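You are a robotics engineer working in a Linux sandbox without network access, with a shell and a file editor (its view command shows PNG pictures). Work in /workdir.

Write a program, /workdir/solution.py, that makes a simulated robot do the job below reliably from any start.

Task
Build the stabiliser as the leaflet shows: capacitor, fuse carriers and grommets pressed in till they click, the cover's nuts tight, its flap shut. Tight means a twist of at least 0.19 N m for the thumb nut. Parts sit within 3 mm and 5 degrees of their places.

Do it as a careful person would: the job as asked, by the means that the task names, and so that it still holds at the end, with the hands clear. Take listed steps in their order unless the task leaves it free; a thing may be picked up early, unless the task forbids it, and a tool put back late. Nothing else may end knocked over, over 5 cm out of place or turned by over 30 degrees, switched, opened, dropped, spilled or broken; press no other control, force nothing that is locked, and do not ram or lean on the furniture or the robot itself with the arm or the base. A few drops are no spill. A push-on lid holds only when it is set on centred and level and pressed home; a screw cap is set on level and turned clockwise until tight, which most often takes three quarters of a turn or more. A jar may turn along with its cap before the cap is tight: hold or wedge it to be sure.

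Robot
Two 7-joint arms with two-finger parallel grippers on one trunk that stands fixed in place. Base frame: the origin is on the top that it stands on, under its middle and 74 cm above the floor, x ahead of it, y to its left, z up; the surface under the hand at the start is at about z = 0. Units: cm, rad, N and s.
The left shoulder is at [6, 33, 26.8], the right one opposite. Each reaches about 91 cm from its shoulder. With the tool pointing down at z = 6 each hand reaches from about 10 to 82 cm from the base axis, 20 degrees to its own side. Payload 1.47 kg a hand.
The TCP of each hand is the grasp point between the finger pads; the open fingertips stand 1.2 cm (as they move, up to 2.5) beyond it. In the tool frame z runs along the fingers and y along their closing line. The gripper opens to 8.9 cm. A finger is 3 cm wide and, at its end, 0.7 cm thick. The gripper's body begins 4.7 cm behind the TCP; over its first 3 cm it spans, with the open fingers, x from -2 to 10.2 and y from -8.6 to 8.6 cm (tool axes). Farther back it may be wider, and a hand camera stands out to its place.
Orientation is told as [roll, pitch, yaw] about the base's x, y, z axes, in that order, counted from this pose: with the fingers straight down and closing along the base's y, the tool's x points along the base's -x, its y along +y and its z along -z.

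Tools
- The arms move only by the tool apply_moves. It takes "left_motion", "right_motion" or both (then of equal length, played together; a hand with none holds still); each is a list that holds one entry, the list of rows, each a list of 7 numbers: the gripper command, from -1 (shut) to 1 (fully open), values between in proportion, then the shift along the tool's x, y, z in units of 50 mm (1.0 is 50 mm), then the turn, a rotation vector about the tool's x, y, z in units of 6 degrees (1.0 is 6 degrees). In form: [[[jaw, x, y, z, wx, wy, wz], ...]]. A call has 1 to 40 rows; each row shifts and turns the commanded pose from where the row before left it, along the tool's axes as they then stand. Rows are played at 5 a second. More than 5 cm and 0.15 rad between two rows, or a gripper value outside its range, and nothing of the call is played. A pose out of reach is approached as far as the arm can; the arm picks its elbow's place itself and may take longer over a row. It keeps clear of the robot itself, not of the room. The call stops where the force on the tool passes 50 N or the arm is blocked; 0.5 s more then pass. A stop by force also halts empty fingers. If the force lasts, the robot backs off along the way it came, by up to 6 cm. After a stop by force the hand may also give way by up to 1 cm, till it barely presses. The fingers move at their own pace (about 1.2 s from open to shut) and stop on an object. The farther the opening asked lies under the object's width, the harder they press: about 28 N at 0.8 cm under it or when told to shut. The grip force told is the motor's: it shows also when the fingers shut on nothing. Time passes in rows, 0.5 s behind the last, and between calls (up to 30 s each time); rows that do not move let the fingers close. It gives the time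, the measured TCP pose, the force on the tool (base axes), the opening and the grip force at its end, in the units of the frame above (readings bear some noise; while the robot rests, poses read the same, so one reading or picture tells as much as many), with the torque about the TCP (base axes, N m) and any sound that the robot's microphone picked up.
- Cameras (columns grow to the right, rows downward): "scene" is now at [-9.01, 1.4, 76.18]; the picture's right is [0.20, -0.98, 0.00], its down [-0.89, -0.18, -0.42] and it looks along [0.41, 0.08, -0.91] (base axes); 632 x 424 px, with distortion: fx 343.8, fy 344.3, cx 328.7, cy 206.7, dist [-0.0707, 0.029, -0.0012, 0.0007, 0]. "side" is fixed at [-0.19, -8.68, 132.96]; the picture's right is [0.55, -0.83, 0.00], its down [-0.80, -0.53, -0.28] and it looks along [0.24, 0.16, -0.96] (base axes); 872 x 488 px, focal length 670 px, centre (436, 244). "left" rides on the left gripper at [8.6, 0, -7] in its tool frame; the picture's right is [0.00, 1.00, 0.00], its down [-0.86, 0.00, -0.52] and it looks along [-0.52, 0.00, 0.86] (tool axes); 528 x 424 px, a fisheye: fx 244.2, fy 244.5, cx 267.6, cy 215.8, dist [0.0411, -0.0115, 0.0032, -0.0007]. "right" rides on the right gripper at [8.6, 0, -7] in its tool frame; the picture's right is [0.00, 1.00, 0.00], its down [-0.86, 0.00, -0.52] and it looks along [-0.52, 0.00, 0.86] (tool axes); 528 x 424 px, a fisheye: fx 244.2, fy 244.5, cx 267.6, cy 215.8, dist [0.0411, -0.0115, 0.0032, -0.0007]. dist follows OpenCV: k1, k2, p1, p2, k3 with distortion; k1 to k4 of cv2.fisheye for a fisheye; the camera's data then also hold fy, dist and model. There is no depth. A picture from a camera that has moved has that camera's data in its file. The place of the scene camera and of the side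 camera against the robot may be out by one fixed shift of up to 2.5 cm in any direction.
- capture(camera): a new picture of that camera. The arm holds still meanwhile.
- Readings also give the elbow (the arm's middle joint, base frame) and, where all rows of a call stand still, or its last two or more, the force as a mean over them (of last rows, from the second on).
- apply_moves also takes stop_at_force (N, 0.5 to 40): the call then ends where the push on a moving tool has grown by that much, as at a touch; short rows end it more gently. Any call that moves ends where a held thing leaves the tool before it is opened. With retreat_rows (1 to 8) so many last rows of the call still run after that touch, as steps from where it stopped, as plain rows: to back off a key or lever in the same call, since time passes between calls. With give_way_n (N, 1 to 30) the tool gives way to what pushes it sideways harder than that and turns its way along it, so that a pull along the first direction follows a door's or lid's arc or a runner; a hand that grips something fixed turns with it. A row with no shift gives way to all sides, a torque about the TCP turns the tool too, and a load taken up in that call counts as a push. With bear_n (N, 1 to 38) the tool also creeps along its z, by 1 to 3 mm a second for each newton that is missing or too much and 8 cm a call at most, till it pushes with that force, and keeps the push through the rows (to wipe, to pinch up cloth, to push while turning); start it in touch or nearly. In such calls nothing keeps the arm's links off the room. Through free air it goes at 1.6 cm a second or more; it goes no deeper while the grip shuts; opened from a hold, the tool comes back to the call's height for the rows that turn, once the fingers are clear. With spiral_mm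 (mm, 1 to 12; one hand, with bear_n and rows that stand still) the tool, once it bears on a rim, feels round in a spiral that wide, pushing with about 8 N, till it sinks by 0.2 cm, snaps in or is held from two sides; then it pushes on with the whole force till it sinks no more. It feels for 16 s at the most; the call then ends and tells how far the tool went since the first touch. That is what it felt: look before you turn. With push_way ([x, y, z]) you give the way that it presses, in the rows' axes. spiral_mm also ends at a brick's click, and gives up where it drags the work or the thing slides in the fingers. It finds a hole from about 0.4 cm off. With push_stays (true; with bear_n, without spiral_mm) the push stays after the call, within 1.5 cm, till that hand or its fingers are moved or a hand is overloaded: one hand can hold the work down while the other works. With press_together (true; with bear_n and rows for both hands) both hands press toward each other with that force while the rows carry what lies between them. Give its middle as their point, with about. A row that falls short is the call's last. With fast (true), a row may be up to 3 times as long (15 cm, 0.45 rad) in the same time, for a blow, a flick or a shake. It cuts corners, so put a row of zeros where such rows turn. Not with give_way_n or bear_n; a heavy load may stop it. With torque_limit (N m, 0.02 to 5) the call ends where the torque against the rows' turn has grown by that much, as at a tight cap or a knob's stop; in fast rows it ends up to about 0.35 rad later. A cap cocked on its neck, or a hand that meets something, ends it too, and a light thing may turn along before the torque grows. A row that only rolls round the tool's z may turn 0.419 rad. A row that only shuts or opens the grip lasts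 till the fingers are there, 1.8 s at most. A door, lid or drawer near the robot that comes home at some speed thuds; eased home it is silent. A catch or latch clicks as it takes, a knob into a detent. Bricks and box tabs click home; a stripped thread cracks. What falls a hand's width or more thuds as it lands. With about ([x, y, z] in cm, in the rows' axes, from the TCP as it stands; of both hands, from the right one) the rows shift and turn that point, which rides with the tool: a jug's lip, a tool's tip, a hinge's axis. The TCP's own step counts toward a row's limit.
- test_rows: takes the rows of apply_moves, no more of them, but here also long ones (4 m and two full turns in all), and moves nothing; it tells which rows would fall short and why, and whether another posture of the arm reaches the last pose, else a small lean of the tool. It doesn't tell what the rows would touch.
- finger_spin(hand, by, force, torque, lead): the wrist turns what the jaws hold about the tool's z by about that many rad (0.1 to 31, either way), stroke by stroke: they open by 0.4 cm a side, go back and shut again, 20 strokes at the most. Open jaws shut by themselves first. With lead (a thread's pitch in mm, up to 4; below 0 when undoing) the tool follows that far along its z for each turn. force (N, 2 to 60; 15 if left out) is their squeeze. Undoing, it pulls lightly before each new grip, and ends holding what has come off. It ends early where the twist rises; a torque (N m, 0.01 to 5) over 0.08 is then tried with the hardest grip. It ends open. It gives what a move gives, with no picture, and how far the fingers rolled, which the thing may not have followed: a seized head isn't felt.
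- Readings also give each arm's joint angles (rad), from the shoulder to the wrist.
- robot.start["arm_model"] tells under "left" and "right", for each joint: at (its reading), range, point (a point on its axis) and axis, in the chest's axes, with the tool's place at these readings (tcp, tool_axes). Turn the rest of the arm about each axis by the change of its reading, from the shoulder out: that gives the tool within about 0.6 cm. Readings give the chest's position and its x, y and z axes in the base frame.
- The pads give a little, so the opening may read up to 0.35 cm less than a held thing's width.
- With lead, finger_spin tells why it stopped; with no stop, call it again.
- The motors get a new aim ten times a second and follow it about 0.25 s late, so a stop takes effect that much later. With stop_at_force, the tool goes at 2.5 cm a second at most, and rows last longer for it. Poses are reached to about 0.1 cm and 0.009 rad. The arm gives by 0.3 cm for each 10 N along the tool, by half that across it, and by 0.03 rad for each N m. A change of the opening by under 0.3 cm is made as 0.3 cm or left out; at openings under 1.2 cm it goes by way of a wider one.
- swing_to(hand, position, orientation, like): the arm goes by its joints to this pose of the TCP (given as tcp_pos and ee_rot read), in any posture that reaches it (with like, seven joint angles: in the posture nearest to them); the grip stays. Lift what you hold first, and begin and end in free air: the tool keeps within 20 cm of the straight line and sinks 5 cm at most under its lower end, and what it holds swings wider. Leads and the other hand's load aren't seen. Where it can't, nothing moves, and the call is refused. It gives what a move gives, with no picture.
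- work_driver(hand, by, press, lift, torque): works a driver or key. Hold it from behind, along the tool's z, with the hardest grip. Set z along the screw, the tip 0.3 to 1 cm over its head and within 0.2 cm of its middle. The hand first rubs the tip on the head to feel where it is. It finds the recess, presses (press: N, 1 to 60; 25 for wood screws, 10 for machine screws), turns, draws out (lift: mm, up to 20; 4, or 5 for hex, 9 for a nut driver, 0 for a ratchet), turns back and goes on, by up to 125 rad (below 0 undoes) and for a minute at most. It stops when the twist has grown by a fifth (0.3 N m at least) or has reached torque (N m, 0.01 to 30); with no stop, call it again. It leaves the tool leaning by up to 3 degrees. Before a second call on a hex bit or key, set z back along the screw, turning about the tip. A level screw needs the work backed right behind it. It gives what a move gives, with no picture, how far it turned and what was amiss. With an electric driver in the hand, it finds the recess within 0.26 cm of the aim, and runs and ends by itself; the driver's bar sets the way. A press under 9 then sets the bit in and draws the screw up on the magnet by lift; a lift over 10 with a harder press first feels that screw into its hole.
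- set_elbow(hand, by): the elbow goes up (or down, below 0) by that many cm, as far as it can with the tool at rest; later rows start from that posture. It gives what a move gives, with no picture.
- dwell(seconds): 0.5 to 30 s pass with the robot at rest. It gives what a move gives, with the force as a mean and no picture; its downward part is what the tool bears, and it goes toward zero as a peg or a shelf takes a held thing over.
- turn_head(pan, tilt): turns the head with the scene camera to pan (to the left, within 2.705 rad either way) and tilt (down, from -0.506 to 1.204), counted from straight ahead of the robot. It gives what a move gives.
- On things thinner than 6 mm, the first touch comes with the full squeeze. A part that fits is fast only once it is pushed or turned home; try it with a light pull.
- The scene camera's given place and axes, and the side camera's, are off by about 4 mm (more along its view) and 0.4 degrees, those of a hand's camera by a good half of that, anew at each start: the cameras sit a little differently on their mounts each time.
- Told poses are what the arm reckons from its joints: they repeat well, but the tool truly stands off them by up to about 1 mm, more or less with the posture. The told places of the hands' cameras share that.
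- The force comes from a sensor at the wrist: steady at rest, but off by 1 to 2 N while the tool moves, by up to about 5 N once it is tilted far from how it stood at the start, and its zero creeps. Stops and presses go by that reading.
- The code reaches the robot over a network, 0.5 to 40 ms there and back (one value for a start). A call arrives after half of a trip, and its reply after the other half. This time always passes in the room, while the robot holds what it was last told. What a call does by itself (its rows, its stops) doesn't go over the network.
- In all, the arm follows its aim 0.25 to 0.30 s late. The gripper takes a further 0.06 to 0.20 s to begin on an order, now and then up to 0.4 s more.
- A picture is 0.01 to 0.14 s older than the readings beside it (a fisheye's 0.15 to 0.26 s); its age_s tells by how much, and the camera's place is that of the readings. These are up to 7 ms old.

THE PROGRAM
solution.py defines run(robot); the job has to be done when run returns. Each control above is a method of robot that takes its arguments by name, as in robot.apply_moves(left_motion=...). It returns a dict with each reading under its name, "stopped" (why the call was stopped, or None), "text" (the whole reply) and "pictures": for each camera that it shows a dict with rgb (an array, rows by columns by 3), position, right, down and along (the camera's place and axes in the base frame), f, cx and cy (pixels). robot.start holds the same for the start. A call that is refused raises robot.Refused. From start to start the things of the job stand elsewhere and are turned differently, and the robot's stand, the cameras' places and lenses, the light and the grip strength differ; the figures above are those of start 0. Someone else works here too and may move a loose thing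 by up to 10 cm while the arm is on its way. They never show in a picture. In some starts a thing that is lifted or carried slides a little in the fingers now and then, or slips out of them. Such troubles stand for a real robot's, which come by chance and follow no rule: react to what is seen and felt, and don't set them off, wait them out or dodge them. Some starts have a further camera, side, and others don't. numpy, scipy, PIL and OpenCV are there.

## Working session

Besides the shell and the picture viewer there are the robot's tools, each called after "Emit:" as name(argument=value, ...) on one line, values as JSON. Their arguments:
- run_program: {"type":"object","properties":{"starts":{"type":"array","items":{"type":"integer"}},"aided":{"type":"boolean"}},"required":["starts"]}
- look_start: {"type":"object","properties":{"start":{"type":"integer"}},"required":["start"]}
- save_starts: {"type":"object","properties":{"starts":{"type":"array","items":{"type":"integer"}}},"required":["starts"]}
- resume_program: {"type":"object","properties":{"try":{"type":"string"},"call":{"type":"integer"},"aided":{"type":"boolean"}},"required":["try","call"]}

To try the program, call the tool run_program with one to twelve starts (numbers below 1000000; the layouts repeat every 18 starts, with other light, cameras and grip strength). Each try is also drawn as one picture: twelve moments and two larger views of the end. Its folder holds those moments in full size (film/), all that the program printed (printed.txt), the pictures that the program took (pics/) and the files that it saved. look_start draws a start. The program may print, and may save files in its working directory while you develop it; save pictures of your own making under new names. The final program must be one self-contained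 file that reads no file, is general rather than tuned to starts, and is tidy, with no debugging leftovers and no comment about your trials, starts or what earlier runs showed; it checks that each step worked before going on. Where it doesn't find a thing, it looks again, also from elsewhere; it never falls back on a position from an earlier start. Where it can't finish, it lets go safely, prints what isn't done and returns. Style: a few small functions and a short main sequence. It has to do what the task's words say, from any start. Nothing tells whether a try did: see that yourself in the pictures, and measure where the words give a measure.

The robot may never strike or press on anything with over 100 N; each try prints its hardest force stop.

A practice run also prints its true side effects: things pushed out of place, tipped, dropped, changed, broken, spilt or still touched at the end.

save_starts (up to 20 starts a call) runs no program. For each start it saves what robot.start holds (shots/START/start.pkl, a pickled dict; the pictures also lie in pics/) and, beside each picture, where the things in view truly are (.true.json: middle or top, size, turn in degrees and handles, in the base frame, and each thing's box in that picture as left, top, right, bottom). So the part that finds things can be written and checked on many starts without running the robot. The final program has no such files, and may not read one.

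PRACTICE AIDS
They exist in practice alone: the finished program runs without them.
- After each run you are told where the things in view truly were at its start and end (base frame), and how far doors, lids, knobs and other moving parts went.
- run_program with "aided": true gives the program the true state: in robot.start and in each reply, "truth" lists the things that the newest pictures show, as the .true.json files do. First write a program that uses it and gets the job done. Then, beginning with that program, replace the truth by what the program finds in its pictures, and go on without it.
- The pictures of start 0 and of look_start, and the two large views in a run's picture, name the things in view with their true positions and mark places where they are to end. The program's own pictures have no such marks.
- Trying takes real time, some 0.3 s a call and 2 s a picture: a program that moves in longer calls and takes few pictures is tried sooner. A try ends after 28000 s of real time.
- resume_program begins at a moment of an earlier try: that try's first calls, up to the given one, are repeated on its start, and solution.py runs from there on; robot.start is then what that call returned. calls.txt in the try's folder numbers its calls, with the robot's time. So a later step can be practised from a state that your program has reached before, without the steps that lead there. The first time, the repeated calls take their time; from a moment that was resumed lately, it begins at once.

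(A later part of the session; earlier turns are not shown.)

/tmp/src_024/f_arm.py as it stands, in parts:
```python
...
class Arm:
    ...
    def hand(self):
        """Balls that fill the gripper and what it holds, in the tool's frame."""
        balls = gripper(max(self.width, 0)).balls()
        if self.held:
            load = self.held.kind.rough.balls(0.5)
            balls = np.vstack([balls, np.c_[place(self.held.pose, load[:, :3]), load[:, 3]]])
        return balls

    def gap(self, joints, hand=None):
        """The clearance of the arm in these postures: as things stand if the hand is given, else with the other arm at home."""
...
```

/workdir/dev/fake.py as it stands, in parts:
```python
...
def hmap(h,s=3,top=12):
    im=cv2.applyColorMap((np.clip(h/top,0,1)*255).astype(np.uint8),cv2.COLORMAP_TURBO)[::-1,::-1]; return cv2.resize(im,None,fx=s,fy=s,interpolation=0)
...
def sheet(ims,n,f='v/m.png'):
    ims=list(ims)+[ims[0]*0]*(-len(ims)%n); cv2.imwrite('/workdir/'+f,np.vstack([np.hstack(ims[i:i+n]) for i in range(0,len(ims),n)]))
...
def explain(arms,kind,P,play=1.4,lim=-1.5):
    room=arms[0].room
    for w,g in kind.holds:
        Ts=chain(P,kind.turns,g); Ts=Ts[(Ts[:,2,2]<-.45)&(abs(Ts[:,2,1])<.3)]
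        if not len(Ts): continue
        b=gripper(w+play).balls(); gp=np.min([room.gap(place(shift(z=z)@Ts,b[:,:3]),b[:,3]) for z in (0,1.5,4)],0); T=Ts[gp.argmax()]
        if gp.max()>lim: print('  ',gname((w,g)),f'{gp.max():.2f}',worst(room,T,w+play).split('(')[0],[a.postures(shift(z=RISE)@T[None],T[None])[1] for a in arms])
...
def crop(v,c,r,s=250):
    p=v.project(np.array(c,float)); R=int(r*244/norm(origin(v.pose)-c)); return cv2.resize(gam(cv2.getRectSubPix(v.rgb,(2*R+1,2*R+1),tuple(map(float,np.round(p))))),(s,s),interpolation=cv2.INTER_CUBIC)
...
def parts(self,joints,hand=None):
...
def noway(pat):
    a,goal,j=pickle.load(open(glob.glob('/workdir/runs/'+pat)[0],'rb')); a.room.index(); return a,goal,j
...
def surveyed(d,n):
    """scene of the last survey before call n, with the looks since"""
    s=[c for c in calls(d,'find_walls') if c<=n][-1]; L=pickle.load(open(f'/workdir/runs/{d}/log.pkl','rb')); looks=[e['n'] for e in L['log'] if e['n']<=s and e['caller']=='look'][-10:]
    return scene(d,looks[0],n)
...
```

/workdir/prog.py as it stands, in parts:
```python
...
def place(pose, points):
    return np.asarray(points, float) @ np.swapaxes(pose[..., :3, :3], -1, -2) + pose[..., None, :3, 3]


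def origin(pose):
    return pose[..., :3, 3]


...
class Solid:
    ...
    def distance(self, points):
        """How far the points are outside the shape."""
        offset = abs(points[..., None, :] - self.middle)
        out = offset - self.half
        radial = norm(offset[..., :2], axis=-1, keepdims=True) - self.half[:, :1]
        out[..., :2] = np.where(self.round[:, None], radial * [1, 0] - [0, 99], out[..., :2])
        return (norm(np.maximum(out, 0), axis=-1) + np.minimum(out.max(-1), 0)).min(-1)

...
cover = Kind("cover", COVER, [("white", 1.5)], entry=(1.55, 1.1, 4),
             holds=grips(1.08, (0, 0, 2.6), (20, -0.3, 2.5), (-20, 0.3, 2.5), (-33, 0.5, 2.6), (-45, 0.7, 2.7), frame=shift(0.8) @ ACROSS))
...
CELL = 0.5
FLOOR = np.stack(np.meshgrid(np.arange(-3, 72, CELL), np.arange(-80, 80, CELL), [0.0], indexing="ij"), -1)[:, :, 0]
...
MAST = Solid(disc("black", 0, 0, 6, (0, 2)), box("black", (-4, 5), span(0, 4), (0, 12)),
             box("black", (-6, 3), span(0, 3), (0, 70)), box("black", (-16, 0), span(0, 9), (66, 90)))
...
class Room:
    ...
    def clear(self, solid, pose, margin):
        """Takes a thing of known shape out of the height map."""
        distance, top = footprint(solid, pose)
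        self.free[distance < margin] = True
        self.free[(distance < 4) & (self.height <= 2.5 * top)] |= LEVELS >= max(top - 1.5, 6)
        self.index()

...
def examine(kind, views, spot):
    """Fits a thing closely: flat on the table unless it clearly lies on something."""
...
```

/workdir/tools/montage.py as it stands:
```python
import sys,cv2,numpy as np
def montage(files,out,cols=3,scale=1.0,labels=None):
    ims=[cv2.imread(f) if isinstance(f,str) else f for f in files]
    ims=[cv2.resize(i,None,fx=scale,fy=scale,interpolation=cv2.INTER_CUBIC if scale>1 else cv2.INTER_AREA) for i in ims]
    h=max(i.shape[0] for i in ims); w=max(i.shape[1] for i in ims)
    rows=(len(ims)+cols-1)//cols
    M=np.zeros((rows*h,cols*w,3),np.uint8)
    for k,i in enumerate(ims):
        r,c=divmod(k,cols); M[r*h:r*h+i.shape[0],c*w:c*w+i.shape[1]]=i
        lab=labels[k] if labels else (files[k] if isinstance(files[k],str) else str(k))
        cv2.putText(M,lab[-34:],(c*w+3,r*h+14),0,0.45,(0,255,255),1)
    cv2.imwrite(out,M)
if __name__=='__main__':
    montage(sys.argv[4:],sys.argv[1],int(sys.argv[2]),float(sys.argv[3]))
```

```bash
cd /workdir; awk '/STEP put_on cover/,0' runs/027_start48/log.txt | grep -vE "capture|test_rows|dwell|find_walls|refine .* case" | cut -c1-230 | head -24; echo; awk '/STEP put_on cover/,/STEP screw/' runs/027_start41/log.txt | grep -E "choose|TROUBLE|refine .* cover" | cut -c1-200 | head -20; cat dev/fake.py
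```

```text
== STEP put_on cover call 227 cpu 40
  match [0.1s] cover n=3 c=[ 30.78 -33.7    3.65] up=[0. 0. 1.] q=0.64 s=[207]
  match [0.1s] cover n=3 c=[ 31.4  -33.49   3.65] up=[0. 0. 1.] q=0.43 s=[185]
  match [0.1s] cover n=3 c=[  1.21 -35.77   3.65] up=[0. 0. 1.] q=0.26 s=[155]
  match [0.1s] cover n=3 c=[ 26.17 -27.98   3.65] up=[0. 0. 1.] q=0.40 s=[120]
  match [0.1s] cover n=3 c=[  1.47 -36.39   3.65] up=[0. 0. 1.] q=0.32 s=[201]
  match [0.1s] cover n=3 c=[  3.14 -37.82   3.65] up=[0. 0. 1.] q=0.29 s=[147]
#228 swing r t=444.0 p=[33.31, -38.16, 19.83] F=[0.1, 0.6, -0.8] w=2.28 dq=0.03 q=[-0.29 -0.37 -0.09  2.48  0.22  1.35 -2.54]   
  match [0.0s] cover n=1 c=[ 31.13 -33.09   3.65] up=[0. 0. 1.] q=0.65 s=[77]
  match [0.0s] cover n=1 c=[ 31.33 -33.33   3.65] up=[0. 0. 1.] q=0.63 s=[75]
  match [0.0s] cover n=1 c=[ 31.22 -33.47   3.65] up=[0. 0. 1.] q=0.43 s=[69]
  match [0.0s] cover n=1 c=[ 25.07 -28.36   3.65] up=[0. 0. 1.] q=0.36 s=[49]
#231 swing r t=449.5 p=[32.74, -33.1, 20.52] F=[0.0, 0.4, -0.9] w=2.28 dq=0.00 q=[-0.01 -0.71  0.    2.71  0.    1.15 -0.01]   
  match [0.1s] cover n=2 c=[ 31.3  -33.32   3.65] up=[0. 0. 1.] q=0.67 s=[146]
  match [0.1s] cover n=2 c=[ 31.34 -33.33   4.87] up=[0.03 0.04 1.  ] q=0.69 s=[156] raised
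  refine [0.1s] cover c=[ 31.22 -33.06   4.81] yaw=-167.8 up=[0.03 0.1  0.99] share=0.92 moved=[-0.12  0.26 -0.05] [-3.5 -0.7  0.2] truth [31.1, -32.6, 3.3] yaw 102.0 tilt 6
  choose [1.0s] NONE
  TROUBLE NoWay no arm can get there < ['first_of', 'approach', 'pick']
  snatches [0.9s] SNATCH NONE
  TROUBLE NoWay no arm can get there < ['first_of', 'approach', 'pick']
#234 swing r t=456.7 p=[33.95, -33.01, 50.05] F=[-0.2, 0.5, -1.0] w=2.28 dq=0.02 q=[ 0.02 -0.48 -0.01  1.69 -0.01  1.93 -2.35]   
#235 swing l t=458.2 p=[33.61, 19.63, 22.05] F=[0.0, -0.5, 0.2] w=2.28 dq=0.01 q=[-0.07 -0.34  0.09  2.47  0.6   1.42 -2.3 ]   
#238 swing l t=460.4 p=[40.03, 39.2, 24.26] F=[-0.1, 0.3, 0.4] w=2.28 dq=0.02 q=[-0.3  -0.32 -0.1   2.33  0.35  1.31 -2.09]   
#241 swing l t=463.0 p=[24.58, 32.42, 24.22] F=[0.0, -0.1, 0.3] w=2.28 dq=0.03 q=[-0.37 -0.81  0.04  2.65  0.28  1.62 -2.48]   

  refine [0.1s] cover c=[ 38.85 -33.06   4.52] yaw=-81.0 up=[0.01 0.15 0.99] share=0.90 moved=[-0.41  0.08  0.22] [-1.1 -5.6 -0.2] truth [38.4, -33.3, 2.8] yaw -171.0 tilt 8
  choose [0.5s] 1.6 right w1.08 lean0 cam0.0 ; 1.7 right w1.08 lean20 cam-0.3 ; 2.3 left w1.08 lean20 cam0.3 ; 2.8 right w1.08 lean0 cam0.0 
  refine [0.1s] cover c=[ 38.9  -33.13   4.51] yaw=-81.1 up=[0.   0.14 0.99] share=0.88 moved=[ 0.06 -0.07 -0.01] [ 0.2  0.8 -0.1] truth [38.4, -33.3, 2.8] yaw -171.0 tilt 8
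  TROUBLE NoWay the arm finds no free way < ['travel', 'travel', 'first_of']
  TROUBLE NoWay no arm can get there < ['first_of', 'carry', 'offer']
  refine [0.1s] cover c=[ 38.85 -33.09   4.27] yaw=-81.1 up=[0.   0.12 0.99] share=0.89 moved=[-0.14 -0.03 -0.03] [-0.5 -2.3 -0.8] truth [38.3, -33.3, 2.8] yaw -171.0 tilt 8
  choose [0.5s] 1.5 right w1.08 lean0 cam0.0 ; 1.8 right w1.08 lean20 cam-0.3 ; 2.3 left w1.08 lean20 cam0.3 ; 2.8 right w1.08 lean0 cam0.0 
  refine [0.1s] cover c=[ 38.89 -33.12   4.47] yaw=-81.2 up=[0.01 0.13 0.99] share=0.84 moved=[ 0.03 -0.04  0.2 ] [-0.2 -0.2 -0. ] truth [38.3, -33.3, 2.8] yaw -171.0 tilt 8
  TROUBLE NoWay the arm finds no free way < ['travel', 'travel', 'first_of']
  TROUBLE NoWay no arm can get there < ['first_of', 'carry', 'offer']
  refine [0.1s] cover c=[ 38.85 -33.16   4.27] yaw=-81.1 up=[0.01 0.13 0.99] share=0.87 moved=[-0.1   0.05 -0.06] [-0.1 -1.1 -0.3] truth [38.4, -33.3, 2.8] yaw -171.0 tilt 8
  choose [0.5s] 1.5 right w1.08 lean0 cam0.0 ; 1.8 right w1.08 lean20 cam-0.3 ; 2.2 left w1.08 lean20 cam0.3 ; 2.9 right w1.08 lean0 cam0.0 
  refine [0.1s] cover c=[ 38.92 -33.19   4.5 ] yaw=-81.2 up=[0.01 0.12 0.99] share=0.83 moved=[ 0.07 -0.03  0.23] [-0.2  0.2 -0.1] truth [38.4, -33.3, 2.8] yaw -171.0 tilt 8
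  TROUBLE NoWay the arm finds no free way < ['travel', 'travel', 'first_of']
  TROUBLE NoWay no arm can get there < ['first_of', 'carry', 'offer']
  refine [0.1s] cover c=[ 38.8  -33.13   4.46] yaw=-81.0 up=[0.01 0.15 0.99] share=0.88 moved=[-0.23  0.05  0.09] [-0.7 -2.7  0. ] truth [38.3, -33.3, 2.8] yaw -171.0 tilt 8
  choose [0.4s] 1.5 right w1.08 lean0 cam0.0 ; 1.9 right w1.08 lean20 cam-0.3 ; 2.3 left w1.08 lean20 cam0.3 ; 3.0 right w1.08 lean0 cam0.0 
  refine [0.1s] cover c=[ 38.89 -33.15   4.47] yaw=-81.1 up=[0.01 0.13 0.99] share=0.86 moved=[ 0.09 -0.02  0.01] [-0.1  1.1 -0.2] truth [38.3, -33.3, 2.8] yaw -171.0 tilt 8
  TROUBLE NoWay the arm finds no free way < ['travel', 'travel', 'first_of']
  TROUBLE NoWay no arm can get there < ['first_of', 'carry', 'offer']
import sys,pickle; sys.path[:0]=['/workdir','/workdir/dev','/workdir/tools']
from prog import *
from montage import montage
np.set_printoptions(precision=2,suppress=True,linewidth=170)
class Fake:
    class Refused(Exception): pass
    def __init__(s,n): s.start=pickle.load(open(f'/workdir/shots/{n}/start.pkl','rb'))
def setup(n):
    r=Fake(n); room=Room(); L,R=Arm(r,'left',room),Arm(r,'right',room); L.other,R.other=R,L
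    return r,room,L,R
def teleport(*arms):
    def travel(s,goal,joints):
        route=s.route(joints); print('  travel',s.side,origin(goal),joints,'vias',len(route)-1); s.joints=joints; s.pose=goal; s.parked=False
    Arm.travel=travel
import glob,json
def dataset(d,n0=0,n1=1e9):
    L=pickle.load(open(d+'/log.pkl','rb')); views=[]
    files=[f for f in sorted(glob.glob(d+'/pics/*.png'),key=lambda f:int(f.split('/')[-1].split('_')[0])) if f.endswith(('left.png','right.png')) and '/000_' not in f]
    for e,f in zip(L['log'],files[max(len(files)-len(L['log']),0):]):
        if not n0<=e.get('n',0)<=n1: continue
        p=json.load(open(f[:-4]+'.json')); p['rgb']=cv2.imread(f)[:,:,::-1].copy()
        v=View(p,e['tool'],e['opening']); v.__dict__.update(e); v.old=int(d.split('/')[-1][:3]<='023'); views.append(v)
    return views,L
def gam(im,g=.65): return (255*(np.clip(im,0,255)/255.)**g).astype(np.uint8)[:,:,::-1].copy()
def hmap(h,s=3,top=12):
    im=cv2.applyColorMap((np.clip(h/top,0,1)*255).astype(np.uint8),cv2.COLORMAP_TURBO)[::-1,::-1]; return cv2.resize(im,None,fx=s,fy=s,interpolation=0)
KIND={'stabiliser case':'case','painted cover':'cover','capacitor':'capacitor','fuse carrier':'carrier','cable grommet':'grommet','thumb nut':'nut'}
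KIND={k:globals()[v] for k,v in KIND.items()}
def datasets(pat="01[23]*"):
    for d in sorted(glob.glob("/workdir/runs/"+pat)):
        try: views,L=dataset(d)
        except FileNotFoundError: continue
        yield d.split('/')[-1],views,L
def overlay(kind,pose,v,r=None,s=300,reach=2):
    c=place(pose,[kind.solid.centre])[0]; p=v.project(c); R=int((r or kind.size*1.25)*244/norm(origin(v.pose)-c))
    p=np.round(p); im=cv2.resize(gam(cv2.getRectSubPix(v.rgb,(2*R+1,2*R+1),tuple(map(float,p)))),(s,s),interpolation=cv2.INTER_CUBIC); k=s/(2*R+1)
    pts,ac,tg=trace(kind,pose,v,reach); px=v.project(place(pose,pts))
    for a,b in zip(px,tg):
        cv2.circle(im,tuple(np.round(((a-p+R+.5)*k-.5)*16).astype(int)),16,(0,0,255) if norm(a-b)>1 else (255,0,255),-1,cv2.LINE_AA,4)
    return im
def sheet(ims,n,f='v/m.png'):
    ims=list(ims)+[ims[0]*0]*(-len(ims)%n); cv2.imwrite('/workdir/'+f,np.vstack([np.hstack(ims[i:i+n]) for i in range(0,len(ims),n)]))
def label(im,t): cv2.putText(im,t,(3,14),0,.45,(0,255,255),1,cv2.LINE_AA); return im
FLAT_=np.array([1,1,.01,.001,.001,.3]); MOUNT_=np.array([.2,.2,.3,.004,.004,.004])
def calibrated():
    f='/tmp/mounts.pkl'
    import os
    M=pickle.load(open(f,'rb')) if os.path.exists(f) else {}
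    for d,views,L in datasets():
        sv=[v for v in views if v.tag=='survey']
        for side in('left','right'):
            if (d,side) not in M:
                sp=spots(case,sv,1)[0]
                vs=[v for v in views if v.tag=='stabiliser case' and v.side==side]
                pose=match(case,vs,sp)[0][2]; vs+=best_views(case,[v for v in sv if v.side==side],sp,2)
                pose=shift(*origin(pose)[:2])@turn('z',np.degrees(np.arctan2(pose[1,0],pose[0,0])))
                M[d,side]=refine(case,pose,vs,FLAT_,mount=MOUNT_,reaches=(8,6,3,2,2))[2]; pickle.dump(M,open(f,'wb'))
        for v in views: v.pose=v.told@M[d,v.side]
        yield d,views,L
def closeviews(views,L,name):
    ts=[t for t in L['truth'] if t['name']==name]
    for t in ts:
        vs=[v for v in views if v.tag==name and min(ts,key=lambda u:norm(v.project(np.array(u['centre']))-v.centre-[0,-30])) is t]
        if vs: yield t,vs
def world(d,views):
    r,room,A,B=setup(int(d.split('start')[1])%18); arms=[A,B]
    sv=[v for v in views if v.tag=='survey']; room.find_walls(sv,.5)
    for arm in arms:
        places = shift(arm.points[0, 0] + np.array([[20], [28]]), arm.points[0, 1] * np.array([1, 1.25]), 50)
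        joints, cost = arm.postures(chain(places, around(8), DOWN)); arm.home=arm.joints=joints[cost.argmin()]
    room.redraw(sv); room.carve(*views)
    sp=spots(case,sv,1)[0]; room.unit=Thing(case,refine(case,match(case,best_views(case,sv,sp),sp)[0][2],best_views(case,sv,sp),FLAT)[0]); room.clear(CASE,room.unit.pose,1.3)
    for s in room.fixtures: room.clear(s,np.eye(4),1)
    return room,arms,sv
def gname(h): return f"w{h[0]}l{np.degrees(np.arccos(-h[1][2,2])):.0f}{'u' if h[1][2,0]>.01 else 'd' if h[1][2,0]<-.01 else ''}"
def worst(room,tool,opening):
    b=gripper(opening).balls(); c=place(tool,b[:,:3]); g=np.array([room.gap(c[i:i+1],b[i:i+1,3]) for i in range(len(b))]); k=g.argmin()
    return f"{g[k]:.2f} ball {b[k]} at {c[k]} (case {place(inv(room.unit.pose),c[k:k+1])[0]})"
def explain(arms,kind,P,play=1.4,lim=-1.5):
    room=arms[0].room
    for w,g in kind.holds:
        Ts=chain(P,kind.turns,g); Ts=Ts[(Ts[:,2,2]<-.45)&(abs(Ts[:,2,1])<.3)]
        if not len(Ts): continue
        b=gripper(w+play).balls(); gp=np.min([room.gap(place(shift(z=z)@Ts,b[:,:3]),b[:,3]) for z in (0,1.5,4)],0); T=Ts[gp.argmax()]
        if gp.max()>lim: print('  ',gname((w,g)),f'{gp.max():.2f}',worst(room,T,w+play).split('(')[0],[a.postures(shift(z=RISE)@T[None],T[None])[1] for a in arms])
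def why(arm,T):
    st=T[None]; self=arm
    rate=Arm.rate; got=[]
    def r(s,j,re): got.append((j,re)); return rate(s,j,re)
    Arm.rate=r; arm.postures(st); Arm.rate=rate
    J,R=got[0]; seen=[]
    for j,re in zip(J,R):
        if not re or any(abs(j-k).max()<.3 for k in seen): continue
        seen.append(j); joints=j[None]
        balls = gripper(4.0).balls(1.5)
        body, tips = self.body(joints), place(self.frames(joints)[:, 7] @ self.tool, balls[:, :3])
        centres, radii = np.concatenate([body, tips], 1), np.r_[self.radii, balls[:, 3]]
        outer, inner = np.r_[self.link >= 6, np.ones(len(balls), bool)], self.link <= 2
        other, palm = self.other, gripper(OPEN).balls(3)
        theirs = np.vstack([other.body(other.home), place(other.frames(other.home)[7] @ other.tool, palm[:, :3])])
        gaps = [self.room.gap(body[:, ~inner], self.radii[~inner]), (self.room.wall_distance(body) - self.radii).min(1),
                between(centres, radii, theirs[None], np.r_[other.radii, palm[:, 3]] + 1),
                between(centres[:, outer], radii[outer], body[:, inner], self.radii[inner])]
        print('   ',arm.side,j,f'slack {arm.slack(j):.2f} room/wall/other/self',np.ravel(gaps))
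def runviews(d,n0=0,n1=1e9):
    views,L=dataset('/workdir/runs/'+d,n0,n1)
    return views,L
NAMED={k.name:k for k in (case,cover,capacitor,carrier,grommet,nut)}
def crop(v,c,r,s=250):
    p=v.project(np.array(c,float)); R=int(r*244/norm(origin(v.pose)-c)); return cv2.resize(gam(cv2.getRectSubPix(v.rgb,(2*R+1,2*R+1),tuple(map(float,np.round(p))))),(s,s),interpolation=cv2.INTER_CUBIC)
def full(n):
    kind=case
    seats=[a[1:] for a in PARTS.values()]
    for k,s in seats[:n]: kind=kind.joined(k,s)
    return kind
def unitkind(v):
    return next(k for k in FULL if len(k.solid.pieces)>=v.joined+getattr(v,'old',0))
FULL=[full(n) for n in range(9)]
def truepose(v,name='stabiliser case'):
    t=[t for t in v.truth if t['name']==name][0]; return shift(*t['centre'][:2])@turn('z',t['yaw'])
def rel(a,b):
    d=step_of(inv(a)@b); return np.r_[d[:3],np.degrees(d[3:])]
def parts(self,joints,hand=None):
    balls = self.hand() if hand is None else hand
    body, tips = self.body(joints), place(self.frames(joints)[:, 7] @ self.tool, balls[:, :3])
    centres, radii = np.concatenate([body, tips], 1), np.r_[self.radii, balls[:, 3]]
    outer, inner = np.r_[self.link >= 6, np.ones(len(balls), bool)], self.link <= 2
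    other, palm = self.other, gripper(OPEN).balls(3); posture=other.joints
    theirs = np.vstack([other.body(posture), place(other.frames(posture)[7] @ other.tool, palm[:, :3])])
    return dict(room=self.room.gap(body[:, ~inner], self.radii[~inner]),wall=(self.room.wall_distance(body) - self.radii).min(1),other=between(centres, radii, theirs[None], np.r_[other.radii, palm[:, 3]] + 1),
                self=between(centres[:, outer], radii[outer], body[:, inner], self.radii[inner]),hand=self.room.gap(tips, balls[:, 3]))
def noway(pat):
    a,goal,j=pickle.load(open(glob.glob('/workdir/runs/'+pat)[0],'rb')); a.room.index(); return a,goal,j
def scene(d,n0,n1):
    """room as of the views between two calls"""
    import re
    views,L=runviews(d,n0,n1); r,room,A,B=setup(int(d.split('start')[1])%18); arms=[A,B]
    room.right,room.back=[float(x) for x in re.findall(r'find_walls \S+ (\S+) (\S+)',open(f'/workdir/runs/{d}/log.txt').read())[-1]]
    for arm in arms:
        places = shift(arm.points[0, 0] + np.array([[20], [28]]), arm.points[0, 1] * np.array([1, 1.25]), 50)
        joints, cost = arm.postures(chain(places, around(8), DOWN)); arm.home=arm.joints=joints[cost.argmin()]
    vs=[v for v in views if n0<=v.n<=n1 and v.caller=='look']
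    room.redraw(vs[:10]); room.unit=Thing(unitkind(vs[-1]),vs[-1].unit); room.clear(room.unit.kind.solid,room.unit.pose,1.3)
    for s in room.fixtures: room.clear(s,np.eye(4),1)
    room.carve(*vs[10:]); room.seated=SEATS[:[len(k.solid.pieces) for k in FULL].index(len(room.unit.kind.solid.pieces))]
    return room,arms,vs
import re
def calls(d,pat):
    out=[];last=0
    for l in open(f'/workdir/runs/{d}/log.txt'):
        m=re.match(r'#(\d+)',l)
        if m: last=int(m[1])
        if re.search(pat,l): out.append(last)
    return out
def surveyed(d,n):
    """scene of the last survey before call n, with the looks since"""
    s=[c for c in calls(d,'find_walls') if c<=n][-1]; L=pickle.load(open(f'/workdir/runs/{d}/log.pkl','rb')); looks=[e['n'] for e in L['log'] if e['n']<=s and e['caller']=='look'][-10:]
    return scene(d,looks[0],n)
SEATS=[a[1:] for a in PARTS.values()]
```

```bash
cd /workdir; cat src/e_room.py; cat src/b_parts.py | sed -n '/^def \|^cover\|^COVER/,$p' | grep -n -A14 -E "^COVER|^cover" | cut -c1-200 | head -50
```

```text
# ---------------------------------------------------------------------------- the room

CELL = 0.5
FLOOR = np.stack(np.meshgrid(np.arange(-3, 72, CELL), np.arange(-80, 80, CELL), [0.0], indexing="ij"), -1)[:, :, 0]
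LEVELS = np.array([0.3, 1, 1.7, 2.5, 3.5, 4.7, 6, 7.5, 9, 12, 15, 18, 21, 24, 28])
MAST = Solid(disc("black", 0, 0, 6, (0, 2)), box("black", (-4, 5), span(0, 4), (0, 12)),
             box("black", (-6, 3), span(0, 3), (0, 70)), box("black", (-16, 0), span(0, 9), (66, 90)))


def crease(views, along, across, axis):
    """The first place across at which a dark line runs over the green: the foot of a wall, or None."""
    grid = np.zeros((len(across), len(along), 3))
    grid[..., axis], grid[..., 1 - axis] = across[:, None], along
    dips = []
    for view in views:
        pixels = view.project(grid)
        light = np.where(view.read((view.colour[..., 1] > -0.12) & view.clear, pixels), view.read(view.colour[..., 0], pixels), np.nan)
        dips.append(np.roll(light, 5, 0) + np.roll(light, -5, 0) - 2 * light)
    dips = np.ma.masked_invalid(np.hstack(dips)[5:-5])
    depth = np.where(dips.count(1) > 20, np.ma.median(dips, 1).filled(0), 0)
    first = np.argmax(depth > 0.3)
    return across[5 + first + depth[first:first + 8].argmax()] if depth[first] > 0.3 else None


def footprint(solid, pose):
    """How far each cell of the floor is from lying under a shape, and the height of the shape."""
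    near = norm(FLOOR - place(pose, [solid.centre]) * [1, 1, 0], axis=-1) < norm(solid.corners[0] - solid.centre) + 3
    top, distance = min(place(pose, solid.corners)[:, 2].max(), 13), np.full(near.shape, np.inf)
    columns = FLOOR[near][:, None] + np.outer(np.arange(0.5, top, 0.5), [0, 0, 1])
    distance[near] = solid.distance(place(inv(pose), columns)).min(1)
    return distance, top


class Room:
    """What the arms have to keep clear of: walls, known things, and a height map of all the rest."""

    def __init__(self):
        self.right, self.back = -99.0, 99.0
        self.fixtures, self.unit, self.seated, self.heard = [MAST], None, [], ""
        self.setbacks, self.random = 0, np.random.default_rng(0)
        self.redraw([])

    def whim(self):
        """A random cost that grows with the setbacks, so that a choice that failed is not simply repeated."""
        return self.random.random() * min(self.setbacks, 3) / 3

    def redraw(self, views):
        """Starts the height map afresh from these views."""
        self.views = views
        self.free = np.zeros(FLOOR.shape[:2] + LEVELS.shape, bool)
        self.carve(*views)

    def join(self, kind, seat):
        """Counts a seated part as part of the case. The cover leaves a new view of the table behind."""
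        self.unit.kind = self.unit.kind.joined(kind, seat)
        self.seated.append((kind, seat))
        if kind is cover:
            self.views = []

    def find_walls(self, views, doubt):
        right = crease(views, np.arange(-2, 65, 0.5), np.arange(-40, -100, -0.4), 1)
        back = crease(views, np.arange(-70, -25, 0.5), np.arange(55, 100, 0.4), 0)
        self.right = self.right if right is None else right + doubt
        self.back = self.back if back is None else back - doubt

    def carve(self, *views):
        """Frees the space through which the views see bare table."""
        for view in views:
            bare = ndimage.binary_erosion(view.green)
            for k, z in enumerate(LEVELS):
                self.free[..., k] |= view.read(bare, view.project(FLOOR + [0, 0, z]))
        self.index()

    def clear(self, solid, pose, margin):
        """Takes a thing of known shape out of the height map."""
        distance, top = footprint(solid, pose)
        self.free[distance < margin] = True
        self.free[(distance < 4) & (self.height <= 2.5 * top)] |= LEVELS >= max(top - 1.5, 6)
        self.index()

    def mark(self, solid, pose):
        """Puts a thing of known shape into the height map."""
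        distance, top = footprint(solid, pose)
        self.free[distance < 0.3] &= LEVELS > top
        self.index()

    def index(self):
        """Works out the heights, without lone specks, and a tree of their surface."""
        self.height = ndimage.grey_opening(np.where(self.free.any(2), LEVELS[self.free.argmax(2)], LEVELS[-1]) * ~self.free[..., 0], 2)
        lower = ndimage.minimum_filter(self.height, 3)
        skin = [FLOOR[(self.height >= z) & (lower < z) | (self.height == z)] + [0, 0, z] for z in LEVELS]
        self.tree = cKDTree(np.vstack(skin + [[[0, 0, -9]]]))

    def wall_distance(self, centres):
        return np.minimum(centres[..., 1] - self.right, self.back - centres[..., 0])

    def give_way(self, centres, radii):
        """Takes the side wall to be nearer than thought if an arm was stopped close to it."""
        reach = (centres[:, 1] - radii).min()
        if reach < self.right + 5:
            self.right = max(self.right, reach) + 1.5

    def gap(self, centres, radii):
        """The least clearance of each set of balls, up to 3 cm."""
        near = np.minimum(np.minimum(centres[..., 2], self.wall_distance(centres)), radii + 3)
        low = centres[..., 2] - radii < LEVELS[-1] + 3
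        near[low] = np.minimum(near[low], self.tree.query(centres[low], distance_upper_bound=radii.max() + 3)[0])
        for solid, pose in [(solid, np.eye(4)) for solid in self.fixtures] + ([(self.unit.kind.solid, self.unit.pose)] if self.unit else []):
            local = place(inv(pose), centres)
            close = norm(np.maximum(abs(local - solid.centre) - solid.corners[-1] + solid.centre, 0), axis=-1) < near
            if close.any():
                near[close] = np.minimum(near[close], solid.distance(local[close]))
        return (near - radii).min(-1)

    def hides(self, point, eyes):
        """Whether something stands between a point and each of the eyes."""
        ways = (eyes - point) / norm(eyes - point, axis=1, keepdims=True)
        points = point + ways[:, None] * np.arange(1, 18, 0.5)[:, None]
        hidden = self.gap(points[:, 10:], np.array([0.5])) < 0
        if self.unit and not self.in_case(point):
            hidden |= self.unit.kind.solid.distance(place(inv(self.unit.pose), points[:, 4:])).min(1) < 1
        return hidden

    def in_case(self, point):
        """Whether a point is within the outline of the case."""
        return (abs(place(inv(self.unit.pose), [point])[0, :2]) < [10.9, 5.3]).all()
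1:COVER = Solid(*[box("white shade", x, span(0, 5.2), (0.65, 0.8)) for x in ((-0.1, 10.95), (-10.95, -7.9))],
2-              *[box("white shade", (-7.9, -0.1), (3.32 * side, 5.2 * side), (0.65, 0.8)) for side in (-1, 1)],
3-              *[box("any", span(0, 10.95), (5.05 * side, 5.2 * side), (0, 0.65)) for side in (-1, 1)],
4-              *[box("any", (10.8 * side, 10.95 * side), span(0, 5.2), (0, 0.65)) for side in (-1, 1)],
5-              box("black soot", span(0.8, 0.55), span(0, 3), (3, 4.2)),
6-              *[box("any", span(0.8, 0.4), span(y, 0.4), (0.8, 3)) for y in (-2.5, 2.5)],
7-              *OPEN_FLAP, box("any", span(-4, 0.7), (5, 6.6), (4.8, 6.3)),
8-              *[disc("any", x, 0, 0.7, (0.8, 1.2)) for x in STUDS],
9-              *[box("shade", span(5 + 2.39 * column, 1), span(0.757 * row, 0.13), (0.8, 0.81))
10-                for column in (-1, 0, 1) for row in np.arange(-4.5, 5)])
11-CAPACITOR = Solid(disc("navy teal", 0, 0, 1.37, (0.05, 4.45)), *[disc("steel shade", 0, 0, 1.33, z) for z in ((0, 0.05), (4.45, 4.5))])
12-CARRIER = Solid(box("brown umber", span(0, 0.97), span(0, 2.27), (1.13, 3.47)),
13-                *[box("brass olive", span(0, 0.1), span(y, 0.5), (0, 1.13)) for y in (-1.4, 1.4)])
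14-GROMMET = Solid(*[box("black soot", span(0, 1.2), (0.2 * side, 0.63 * side), (0, 2.4)) for side in (-1, 1)],
15-                box("soot", span(0, 0.82), span(0, 0.2), (0.38, 2.38)), box("black soot", span(0, 0.82), span(0, 0.2), (2.38, 2.4)))
--
65:cover = Kind("cover", COVER, [("white", 1.5)], entry=(1.55, 1.1, 4),
66-             holds=grips(1.08, (0, 0, 2.6), (20, -0.3, 2.5), (-20, 0.3, 2.5), (-33, 0.5, 2.6), (-45, 0.7, 2.7), frame=shift(0.8) @ ACROSS))
67-capacitor = Kind("capacitor", CAPACITOR, [("steel", 4.5), ("navy", 2.2)], [("y", 90)], chain(around(24), [shift(), shift(z=4.5) @ DOWN]),
68-                 grips(2.76, (0, 0, 2.8), (20, -0.2, 2.8), (45, 0, 2.6)), entry=(1.47, 0.7, 5))
69-carrier = Kind("fuse carrier", CARRIER, [("brown", 1.6)], [("y", 90), ("y", 180), ("x", 90)], around(2),
70-               grips(4.6, (0, 0, 1.5), (20, 0, 1.9), (35, 0.4, 2.1), (45, 0.3, 2.35), (57, 0.1, 2.3), (70, -0.2, 2.3), (90, -0.7, 2.3),
71-                     (110, -0.2, 2.3), (123, 0.1, 2.3), (135, 0.3, 2.2), (180, 0, 3.1))
72-               + grips(2, (0, 0, 1.5), (45, 0.3, 2.3), (135, 0.3, 2.25), frame=ACROSS)
73-               + grips(3.47, (0, 0, -0.7), frame=shift(z=1.735) @ turn("y", 90) @ ACROSS), [90], entry=(1.1, 0.3, 8))
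74-grommet = Kind("grommet", GROMMET, [("black", 1.4)], [("x", 90)], around(2),
75-               grips(1.27, (0, 0, 0.7), (20, -0.1, 0.9), (33, -0.1, 1.1), (45, 0.1, 1.3))
76-               + grips(2.4, (0, 0, 0.7), (25, 0, 0.9), (45, 0.6, 1.3), frame=ACROSS), lean=33, entry=(3.3, 1.3, 5))
77-nut = Kind("thumb nut", NUT, [("brass", 1.1)], [("y", 90), ("y", 180)], around(12),
78-           grips(2.48, (0, 0, 0.3), (15, -0.3, 0.65), (30, -0.6, 1), (45, -0.6, 1.3), (85, -0.6, 1.7), (120, -0.8, -0.05)),
79-           [0, 25, 100], lean=0, entry=(1.27, 0.4, 3))
```

```bash
cd /workdir; cat > /tmp/t1.py <<'E'
from fake import *
d='027_start48'
room,arms,vs=surveyed(d,233)
v=vs[-1]
P=examine(cover,vs[-2:],np.array([31.2,-33,3]))
print(P.centre,P.pose[2])
room.clear(cover.solid,P.pose,0.9)
explain(arms,cover,P.pose[None],play=1.0,lim=-9)
ims=[crop(x,P.centre,14,420) for x in vs[-2:]]
h=hmap(room.height,s=4); i=int((31-FLOOR[0,0,0])/CELL); j=int((-33-FLOOR[0,0,1])/CELL)
hh=hmap(room.height[i-30:i+30,j-30:j+30],s=7)
sheet(ims+[hh],3)
E
tools/py /tmp/t1.py
```

```text
[ 31.22 -33.06   4.82] [0.03 0.1  0.99 1.12]
   w1.08l0 -0.86 -0.86 ball [ 0.    2.24 -2.9   1.  ] at [ 32.51 -31.63   9.03]  [array([2.25]), array([1.28])]
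   w1.08l0 -0.86 -0.86 ball [ 0.   -2.24 -2.9   1.  ] at [ 32.51 -31.63   9.03]  [array([0.86]), array([1.53])]
   w1.08l20u -0.72 -0.72 ball [ 0.    3.04 -2.9   1.  ] at [ 33.61 -33.01   8.74]  [array([inf]), array([1.03])]
   w1.08l20d -0.72 -0.72 ball [ 0.   -3.04 -2.9   1.  ] at [ 33.61 -33.01   8.74]  [array([inf]), array([1.25])]
   w1.08l20d -0.46 -0.40 ball [ 0.    1.67 -0.23  0.62] at [ 31.79 -31.44   6.06]  [array([1.35]), array([1.26])]
   w1.08l20u -0.46 -0.40 ball [ 0.   -1.67 -0.23  0.62] at [ 31.79 -31.44   6.06]  [array([0.95]), array([1.52])]
   w1.08l33d -0.41 -0.41 ball [-0.88  1.67  0.42  0.62] at [ 31.95 -32.18   5.89]  [array([2.15]), array([1.08])]
   w1.08l33u -0.41 -0.41 ball [ 0.88 -1.67  0.42  0.62] at [ 31.95 -32.18   5.89]  [array([1.93]), array([1.35])]
   w1.08l45d -0.43 -0.43 ball [0.   1.67 1.07 0.62] at [ 31.85 -31.89   4.75]  [array([3.86]), array([0.84])]
   w1.08l45u -0.43 -0.43 ball [ 0.   -1.67  1.07  0.62] at [ 31.85 -31.89   4.75]  [array([3.64]), array([1.32])]
```

View /workdir/v/m.png

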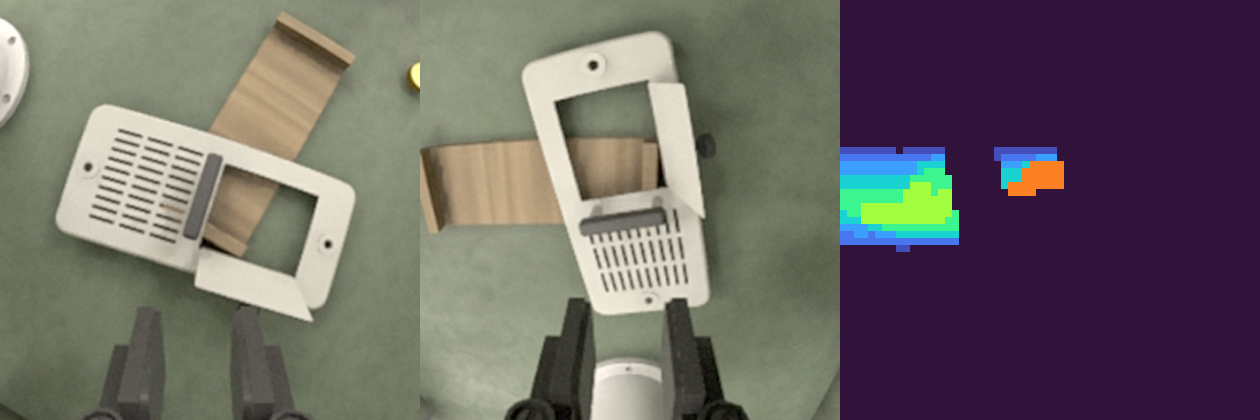

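```bash
cd /workdir; ls runs/027_start41/*.pkl; cat > /tmp/t2.py <<'E'
from fake import *
import glob
f=sorted(glob.glob('/workdir/runs/027_start41/noway3_*'))[0]
a,goal,j=noway(f[len('/workdir/runs/'):])
print(a.held.kind.name, origin(a.pose), origin(goal))
print('start',parts(a,a.joints[None])); print('goal',parts(a,j[None]))
b=a.hand(); c=place(a.pose,b[:,:3]); g=np.array([a.room.gap(c[i:i+1],b[i:i+1,3]) for i in range(len(b))]); k=g.argmin(); print(g[k],b[k],c[k])
i=int((38-FLOOR[0,0,0])/CELL); j=int((-33-FLOOR[0,0,1])/CELL)
print(a.room.height[i-14:i+14:2,j-20:j+20:2].round().astype(int))
E
tools/py /tmp/t2.py; sed -n '/def hand/,/def line/p' src/f_arm.py
```

```text
runs/027_start41/log.pkl
runs/027_start41/noway1_53.pkl
runs/027_start41/noway2_57.pkl
runs/027_start41/noway3_337.pkl
runs/027_start41/noway4_388.pkl
runs/027_start41/noway5_439.pkl
runs/027_start41/noway6_491.pkl
runs/027_start41/noway7_542.pkl
runs/027_start41/noway8_593.pkl
cover [ 38.21 -34.11  12.86] [13.81  0.76 19.98]
start {'room': array([3.]), 'wall': array([23.56]), 'other': array([29.54]), 'self': array([8.63]), 'hand': array([3.])}
goal {'room': array([2.33]), 'wall': array([16.21]), 'other': array([11.33]), 'self': array([19.86]), 'hand': array([-0.78])}
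2.9999999999999996 [ 9.  -0.  -8.   2.2] [ 28.32 -35.62  19.57]
[[0 0 0 0 0 0 0 0 0 0 0 0 0 0 0 0 0 0 0 0]
 [0 0 0 0 0 0 0 0 0 0 0 0 0 0 0 0 0 0 0 0]
 [0 0 0 0 0 0 0 0 0 0 0 0 0 0 0 0 0 0 0 0]
 [0 0 0 0 0 0 0 0 0 0 0 0 0 0 0 0 0 0 0 0]
 [0 0 0 0 0 0 0 0 0 0 0 0 0 0 0 0 0 0 0 0]
 [0 0 0 0 0 0 0 0 0 0 0 0 0 0 0 0 0 0 0 0]
 [0 0 0 0 0 0 0 0 0 0 0 0 0 0 0 0 0 0 0 0]
 [0 0 0 0 0 0 0 0 0 0 0 0 0 0 0 0 0 0 0 0]
 [0 0 0 0 0 0 0 0 0 0 0 0 0 0 0 0 0 0 0 0]
 [0 0 0 0 0 0 0 0 0 0 0 0 0 0 0 0 0 0 0 0]
 [0 0 0 0 0 0 0 0 0 0 0 0 0 0 0 0 0 0 0 0]
 [0 0 0 0 0 0 0 0 0 0 0 0 0 0 0 0 0 0 0 0]
 [0 0 0 0 0 0 0 0 0 0 0 0 0 0 0 0 0 0 0 0]
 [0 0 0 0 0 0 0 0 0 0 0 0 0 0 0 0 0 0 0 0]]
    def hand(self):
        """Balls that fill the gripper and what it holds, in the tool's frame."""
        balls = gripper(max(self.width, 0)).balls()
        if self.held:
            load = self.held.kind.rough.balls(0.5)
            balls = np.vstack([balls, np.c_[place(self.held.pose, load[:, :3]), load[:, 3]]])
        return balls

    def gap(self, joints, hand=None):
        """The clearance of the arm in these postures: as things stand if the hand is given, else with the other arm at home."""
        balls = gripper(4.0).balls(1.5) if hand is None else hand
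        body, tips = self.body(joints), place(self.frames(joints)[:, 7] @ self.tool, balls[:, :3])
        centres, radii = np.concatenate([body, tips], 1), np.r_[self.radii, balls[:, 3]]
        outer, inner = np.r_[self.link >= 6, np.ones(len(balls), bool)], self.link <= 2
        other, palm = self.other, gripper(OPEN).balls(3)
        posture = other.home if hand is None else other.joints
        theirs = np.vstack([other.body(posture), place(other.frames(posture)[7] @ other.tool, palm[:, :3])])
        gaps = [self.room.gap(body[:, ~inner], self.radii[~inner]), (self.room.wall_distance(body) - self.radii).min(1),
                between(centres, radii, theirs[None], np.r_[other.radii, palm[:, 3]] + 1),
                between(centres[:, outer], radii[outer], body[:, inner], self.radii[inner])]
        return np.min(gaps + ([] if hand is None else [self.room.gap(tips, balls[:, 3])]), 0)

    def rate(self, joints, reached):
        """How awkward these postures are; infinite where they will not do."""
        cost = np.full(len(joints), np.inf)
        good = reached & (self.slack(joints) > 0.12)
        if good.any():
            gap, joints = self.gap(joints[good]), joints[good]
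            cost[good] = (np.where(gap > 0, 0.4 * (3 - gap), np.inf) + 0.4 * abs(joints[:, 2]) + 0.15 * abs(joints[:, 4])
                          + 3 * np.maximum(0.5 - self.slack(joints), 0) + 3 * np.maximum(0.5 - joints[:, [3, 5]].min(1), 0)
                          + np.maximum(-0.9 - joints[:, 1], 0) + 5 * np.maximum(abs(joints[:, 0] + joints[:, 2]) - 1.6, 0))
        return cost

    def postures(self, *stages):
        """For each series of poses the best posture to begin it in, and its cost."""
        wrist = place(stages[0], [[0, 0, -25]])[:, 0] - self.points[0]
        bearing = np.arctan2(wrist[:, 1], wrist[:, 0])
        roll = bearing - np.arctan2(stages[0][:, 1, 1], stages[0][:, 0, 1]) - np.pi / 2
        seeds = np.zeros((len(SEEDS), len(wrist), 7)) + [0, 0, 0, 1.8, 0, 1.4, 0]
        for seed, (swivel, lean) in zip(seeds, SEEDS):
            seed[:, 0], seed[:, 1], seed[:, 2], seed[:, 6] = self.sense * bearing + swivel, lean, -swivel, self.sense * roll
        first, reached = self.solve(np.tile(stages[0], (len(SEEDS), 1, 1)), seeds.reshape(-1, 7))
        joints = first = (first + np.pi) % (2 * np.pi) - np.pi
        cost = self.rate(first, reached)
        for stage in stages[1:]:
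            joints, reached = self.solve(np.tile(stage, (len(SEEDS), 1, 1)), joints, 8)
            cost = np.maximum(cost, self.rate(joints, reached & np.isfinite(cost)))
        cost = (cost + 0.1 * norm(first - self.joints, axis=1)).reshape(len(SEEDS), -1)
        return first.reshape(seeds.shape)[cost.argmin(0), np.arange(len(wrist))], cost.min(0)

    def passable(self, start, end):
        """Whether the arm can swing straight between two postures."""
        share = np.linspace(0, 1, int(abs(end - start).max() / 0.06) + 3)[:, None]
        path = start + share * (end - start)
        gaps, track = self.gap(path, self.hand()), origin(self.frames(path)[:, 7] @ self.tool)
        straight = track[0] + share * (track[-1] - track[0])
        return (gaps.min() > min(1.2, gaps[0] - 0.15, max(gaps[-1], 0) - 0.15)
                and norm(track - straight, axis=1).max() < 17 and track[:, 2].min() > straight[:, 2].min() - 4)

    def web(self, end):
        """Free postures around the way to a given one, the two ends first, and the cost of swinging between any two."""
        ends, random = np.array([self.joints, end]), self.room.random
        tools = self.frames(ends)[:, 7] @ self.tool
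        anchors = np.vstack([self.solve(away @ tools, ends)[0] for away in shift([0, 0, 0, 0, 8, 16], 0, [0, 4, 10, 18, 3, 8])] + [self.home])
        (first, second), (share, scale) = random.choice(anchors, (2, 600)), random.random((2, 600, 1))
        scatter = scale * random.normal(size=(600, 7)) * [0.5, 0.4, 0.5, 0.4, 0.3, 0.4, 0.3]
        nodes = np.vstack([anchors, first + share * (second - first) + scatter])
        gaps, costs = self.gap(nodes, self.hand()), self.rate(nodes, True)
        gaps[:2], costs[:2] = 3, 0
        usable = np.flatnonzero((gaps > 0.3) & (costs < 2.8))[:300]
        nodes, tolls = nodes[usable], 0.1 + np.maximum(1.5 - gaps[usable], 0) + 0.05 * costs[usable]
        return nodes, (nodes[:, None] - nodes) ** 2 @ [1, 1, 0.6, 0.6, 0.2, 0.3, 0.05] + tolls[:, None] + tolls

    def routes(self, end):
        """Series of postures that lead to the given one through free air."""
        if self.passable(self.joints, end):
            yield [end]
        for _ in range(2):
            yield from self.detours(*self.web(end), end)

    def detours(self, nodes, costs, end):
        costs[0, 1] = costs[1, 0] = 0
        passable = functools.cache(lambda a, b: self.passable(nodes[a], nodes[b]))
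        for _ in range(150):
            onward, way = dijkstra(costs, indices=1, return_predecessors=True)[1], [0]
            while onward[way[-1]] >= 0:
                way.append(onward[way[-1]])
            blocked = [stage for stage in zip(way, way[1:]) if not passable(*stage)]
            if way[-1] == 1 and not blocked:
                stops, blocked = way[:2], [way[:2]]
                for node in way[2:]:
                    stops = stops[:-1 if costs[stops[-2], node] and passable(stops[-2], node) else None] + [node]
                yield [*nodes[stops[1:-1]], end]
            for a, b in blocked:
                costs[a, b] = costs[b, a] = 0

    def swing(self, joints, pose=None):
        """Swings straight to a posture. Tells whether the robot agreed to."""
        pose = self.frames(joints)[7] @ self.tool if pose is None else pose
        angles = Rotation.from_matrix((pose @ DOWN)[:3, :3]).as_euler("xyz")
        try:
            self.take(self.robot.swing_to(hand=self.side, position=origin(pose).tolist(),
                                          orientation=angles.tolist(), like=joints.tolist()))
        except self.robot.Refused:
            return False
        return True

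    @property
    def parked(self):
        return abs(self.joints - self.home).max() < 0.25

    def park(self):
        if not self.parked:
            with contextlib.suppress(NoWay):
                self.travel(None, self.home)

    def travel(self, goal, joints):
        """Swings to a pose, in the given posture. Where the arm meets something it goes back a stage."""
        if joints is not self.home:
            self.other.park()
        routes = self.routes(joints)
        for _ in range(8):
            for via in next(routes, []):
                before = self.joints
                if not self.swing(via, goal if via is joints else None):
                    break
                if self.reply["stopped"]:
                    self.room.give_way(self.body(self.joints), self.radii)
                    self.swing(before)
                    raise NoWay("the arm met something")
                routes = self.routes(joints)
                if norm(self.body(self.joints) - self.body(via), axis=1).max() > 4:
                    break
                if via is joints:
                    return
        raise NoWay("the arm finds no free way")

    def line(self, goal, opening=None, pace=2.5, pause=1, **options):
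```

```bash
cd /workdir; cat > /tmp/t2.py <<'E'
from fake import *
import glob
f=sorted(glob.glob('/workdir/runs/027_start41/noway3_*'))[0]
a,goal,j=noway(f[len('/workdir/runs/'):])
print(a.side, origin(a.room.unit.pose), goal.round(2))
b=a.hand(); c=place(goal,b[:,:3]); g=np.array([a.room.gap(c[i:i+1],b[i:i+1,3]) for i in range(len(b))]); k=g.argmin(); print(g[k],b[k],c[k], a.room.tree.query(c[k]), a.room.tree.data[a.room.tree.query(c[k])[1]], MAST.distance(c[k:k+1]))
i=int((6-FLOOR[0,0,0])/CELL); j=int((5-FLOOR[0,0,1])/CELL)
print(a.room.height[i-14:i+14:2,j-30:j+30:2].round().astype(int))
E
tools/py /tmp/t2.py; awk '/STEP put_on cover/,/STEP screw/' runs/027_start41/log.txt | grep -E "handier|awkward|MOVE" | head
```

```text
right [18.12  6.94  0.  ] [[ 0.48  0.88  0.   13.81]
 [ 0.88 -0.48  0.    0.76]
 [ 0.   -0.   -1.   19.98]
 [ 0.    0.    0.    1.  ]]
-0.778234676948566 [ -4.7  -10.07   4.69   0.5 ] [ 2.72  1.52 15.28] (24.476466478579468, 26204) [ 0.  0. -9.] [-0.28]
[[0 0 0 0 0 0 0 0 0 0 0 0 0 0 0 0 0 0 0 0 0 0 0 0 0 0 0 0 0 0]
 [0 0 0 0 0 0 0 0 0 0 0 0 0 0 0 0 0 0 0 0 0 0 0 0 0 0 0 0 0 0]
 [0 0 0 0 0 0 0 0 0 0 0 0 0 0 0 0 0 0 0 0 0 0 0 0 0 0 0 0 0 0]
 [0 0 0 0 0 0 0 0 0 0 0 0 0 0 0 0 0 0 0 0 0 0 0 0 0 0 0 0 0 0]
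 [0 0 0 0 0 0 0 0 0 0 0 0 0 0 0 0 0 0 0 0 0 0 0 0 0 0 0 0 0 0]
 [0 0 0 0 0 0 0 0 0 0 0 0 0 0 0 0 0 0 0 0 0 0 0 0 0 0 0 0 0 0]
 [0 0 0 0 0 0 0 0 0 0 0 0 0 0 0 0 0 0 0 0 0 0 0 0 0 0 0 0 0 0]
 [0 0 0 0 0 0 0 0 0 0 0 0 0 0 0 0 0 0 0 0 0 0 0 0 0 0 0 0 0 0]
 [0 0 0 0 0 0 0 0 0 0 0 0 0 0 0 0 0 0 0 0 0 0 0 0 0 0 0 0 0 0]
 [0 0 0 0 0 0 0 0 0 0 0 0 0 0 0 0 0 0 0 0 0 0 0 0 0 0 0 0 0 0]
 [0 0 0 0 0 0 0 0 0 0 0 0 0 0 0 0 0 0 0 0 0 0 0 0 0 0 0 0 0 0]
 [0 0 0 0 0 0 0 0 0 0 0 0 0 0 0 0 0 0 0 0 0 0 0 0 0 0 0 0 0 0]
 [0 0 0 0 0 0 0 0 0 0 0 0 0 0 0 0 0 0 0 0 0 0 0 0 0 0 0 0 0 0]
 [0 0 0 0 0 0 0 0 0 0 0 0 0 0 0 0 0 0 0 0 0 0 0 0 0 0 0 0 0 0]]
```

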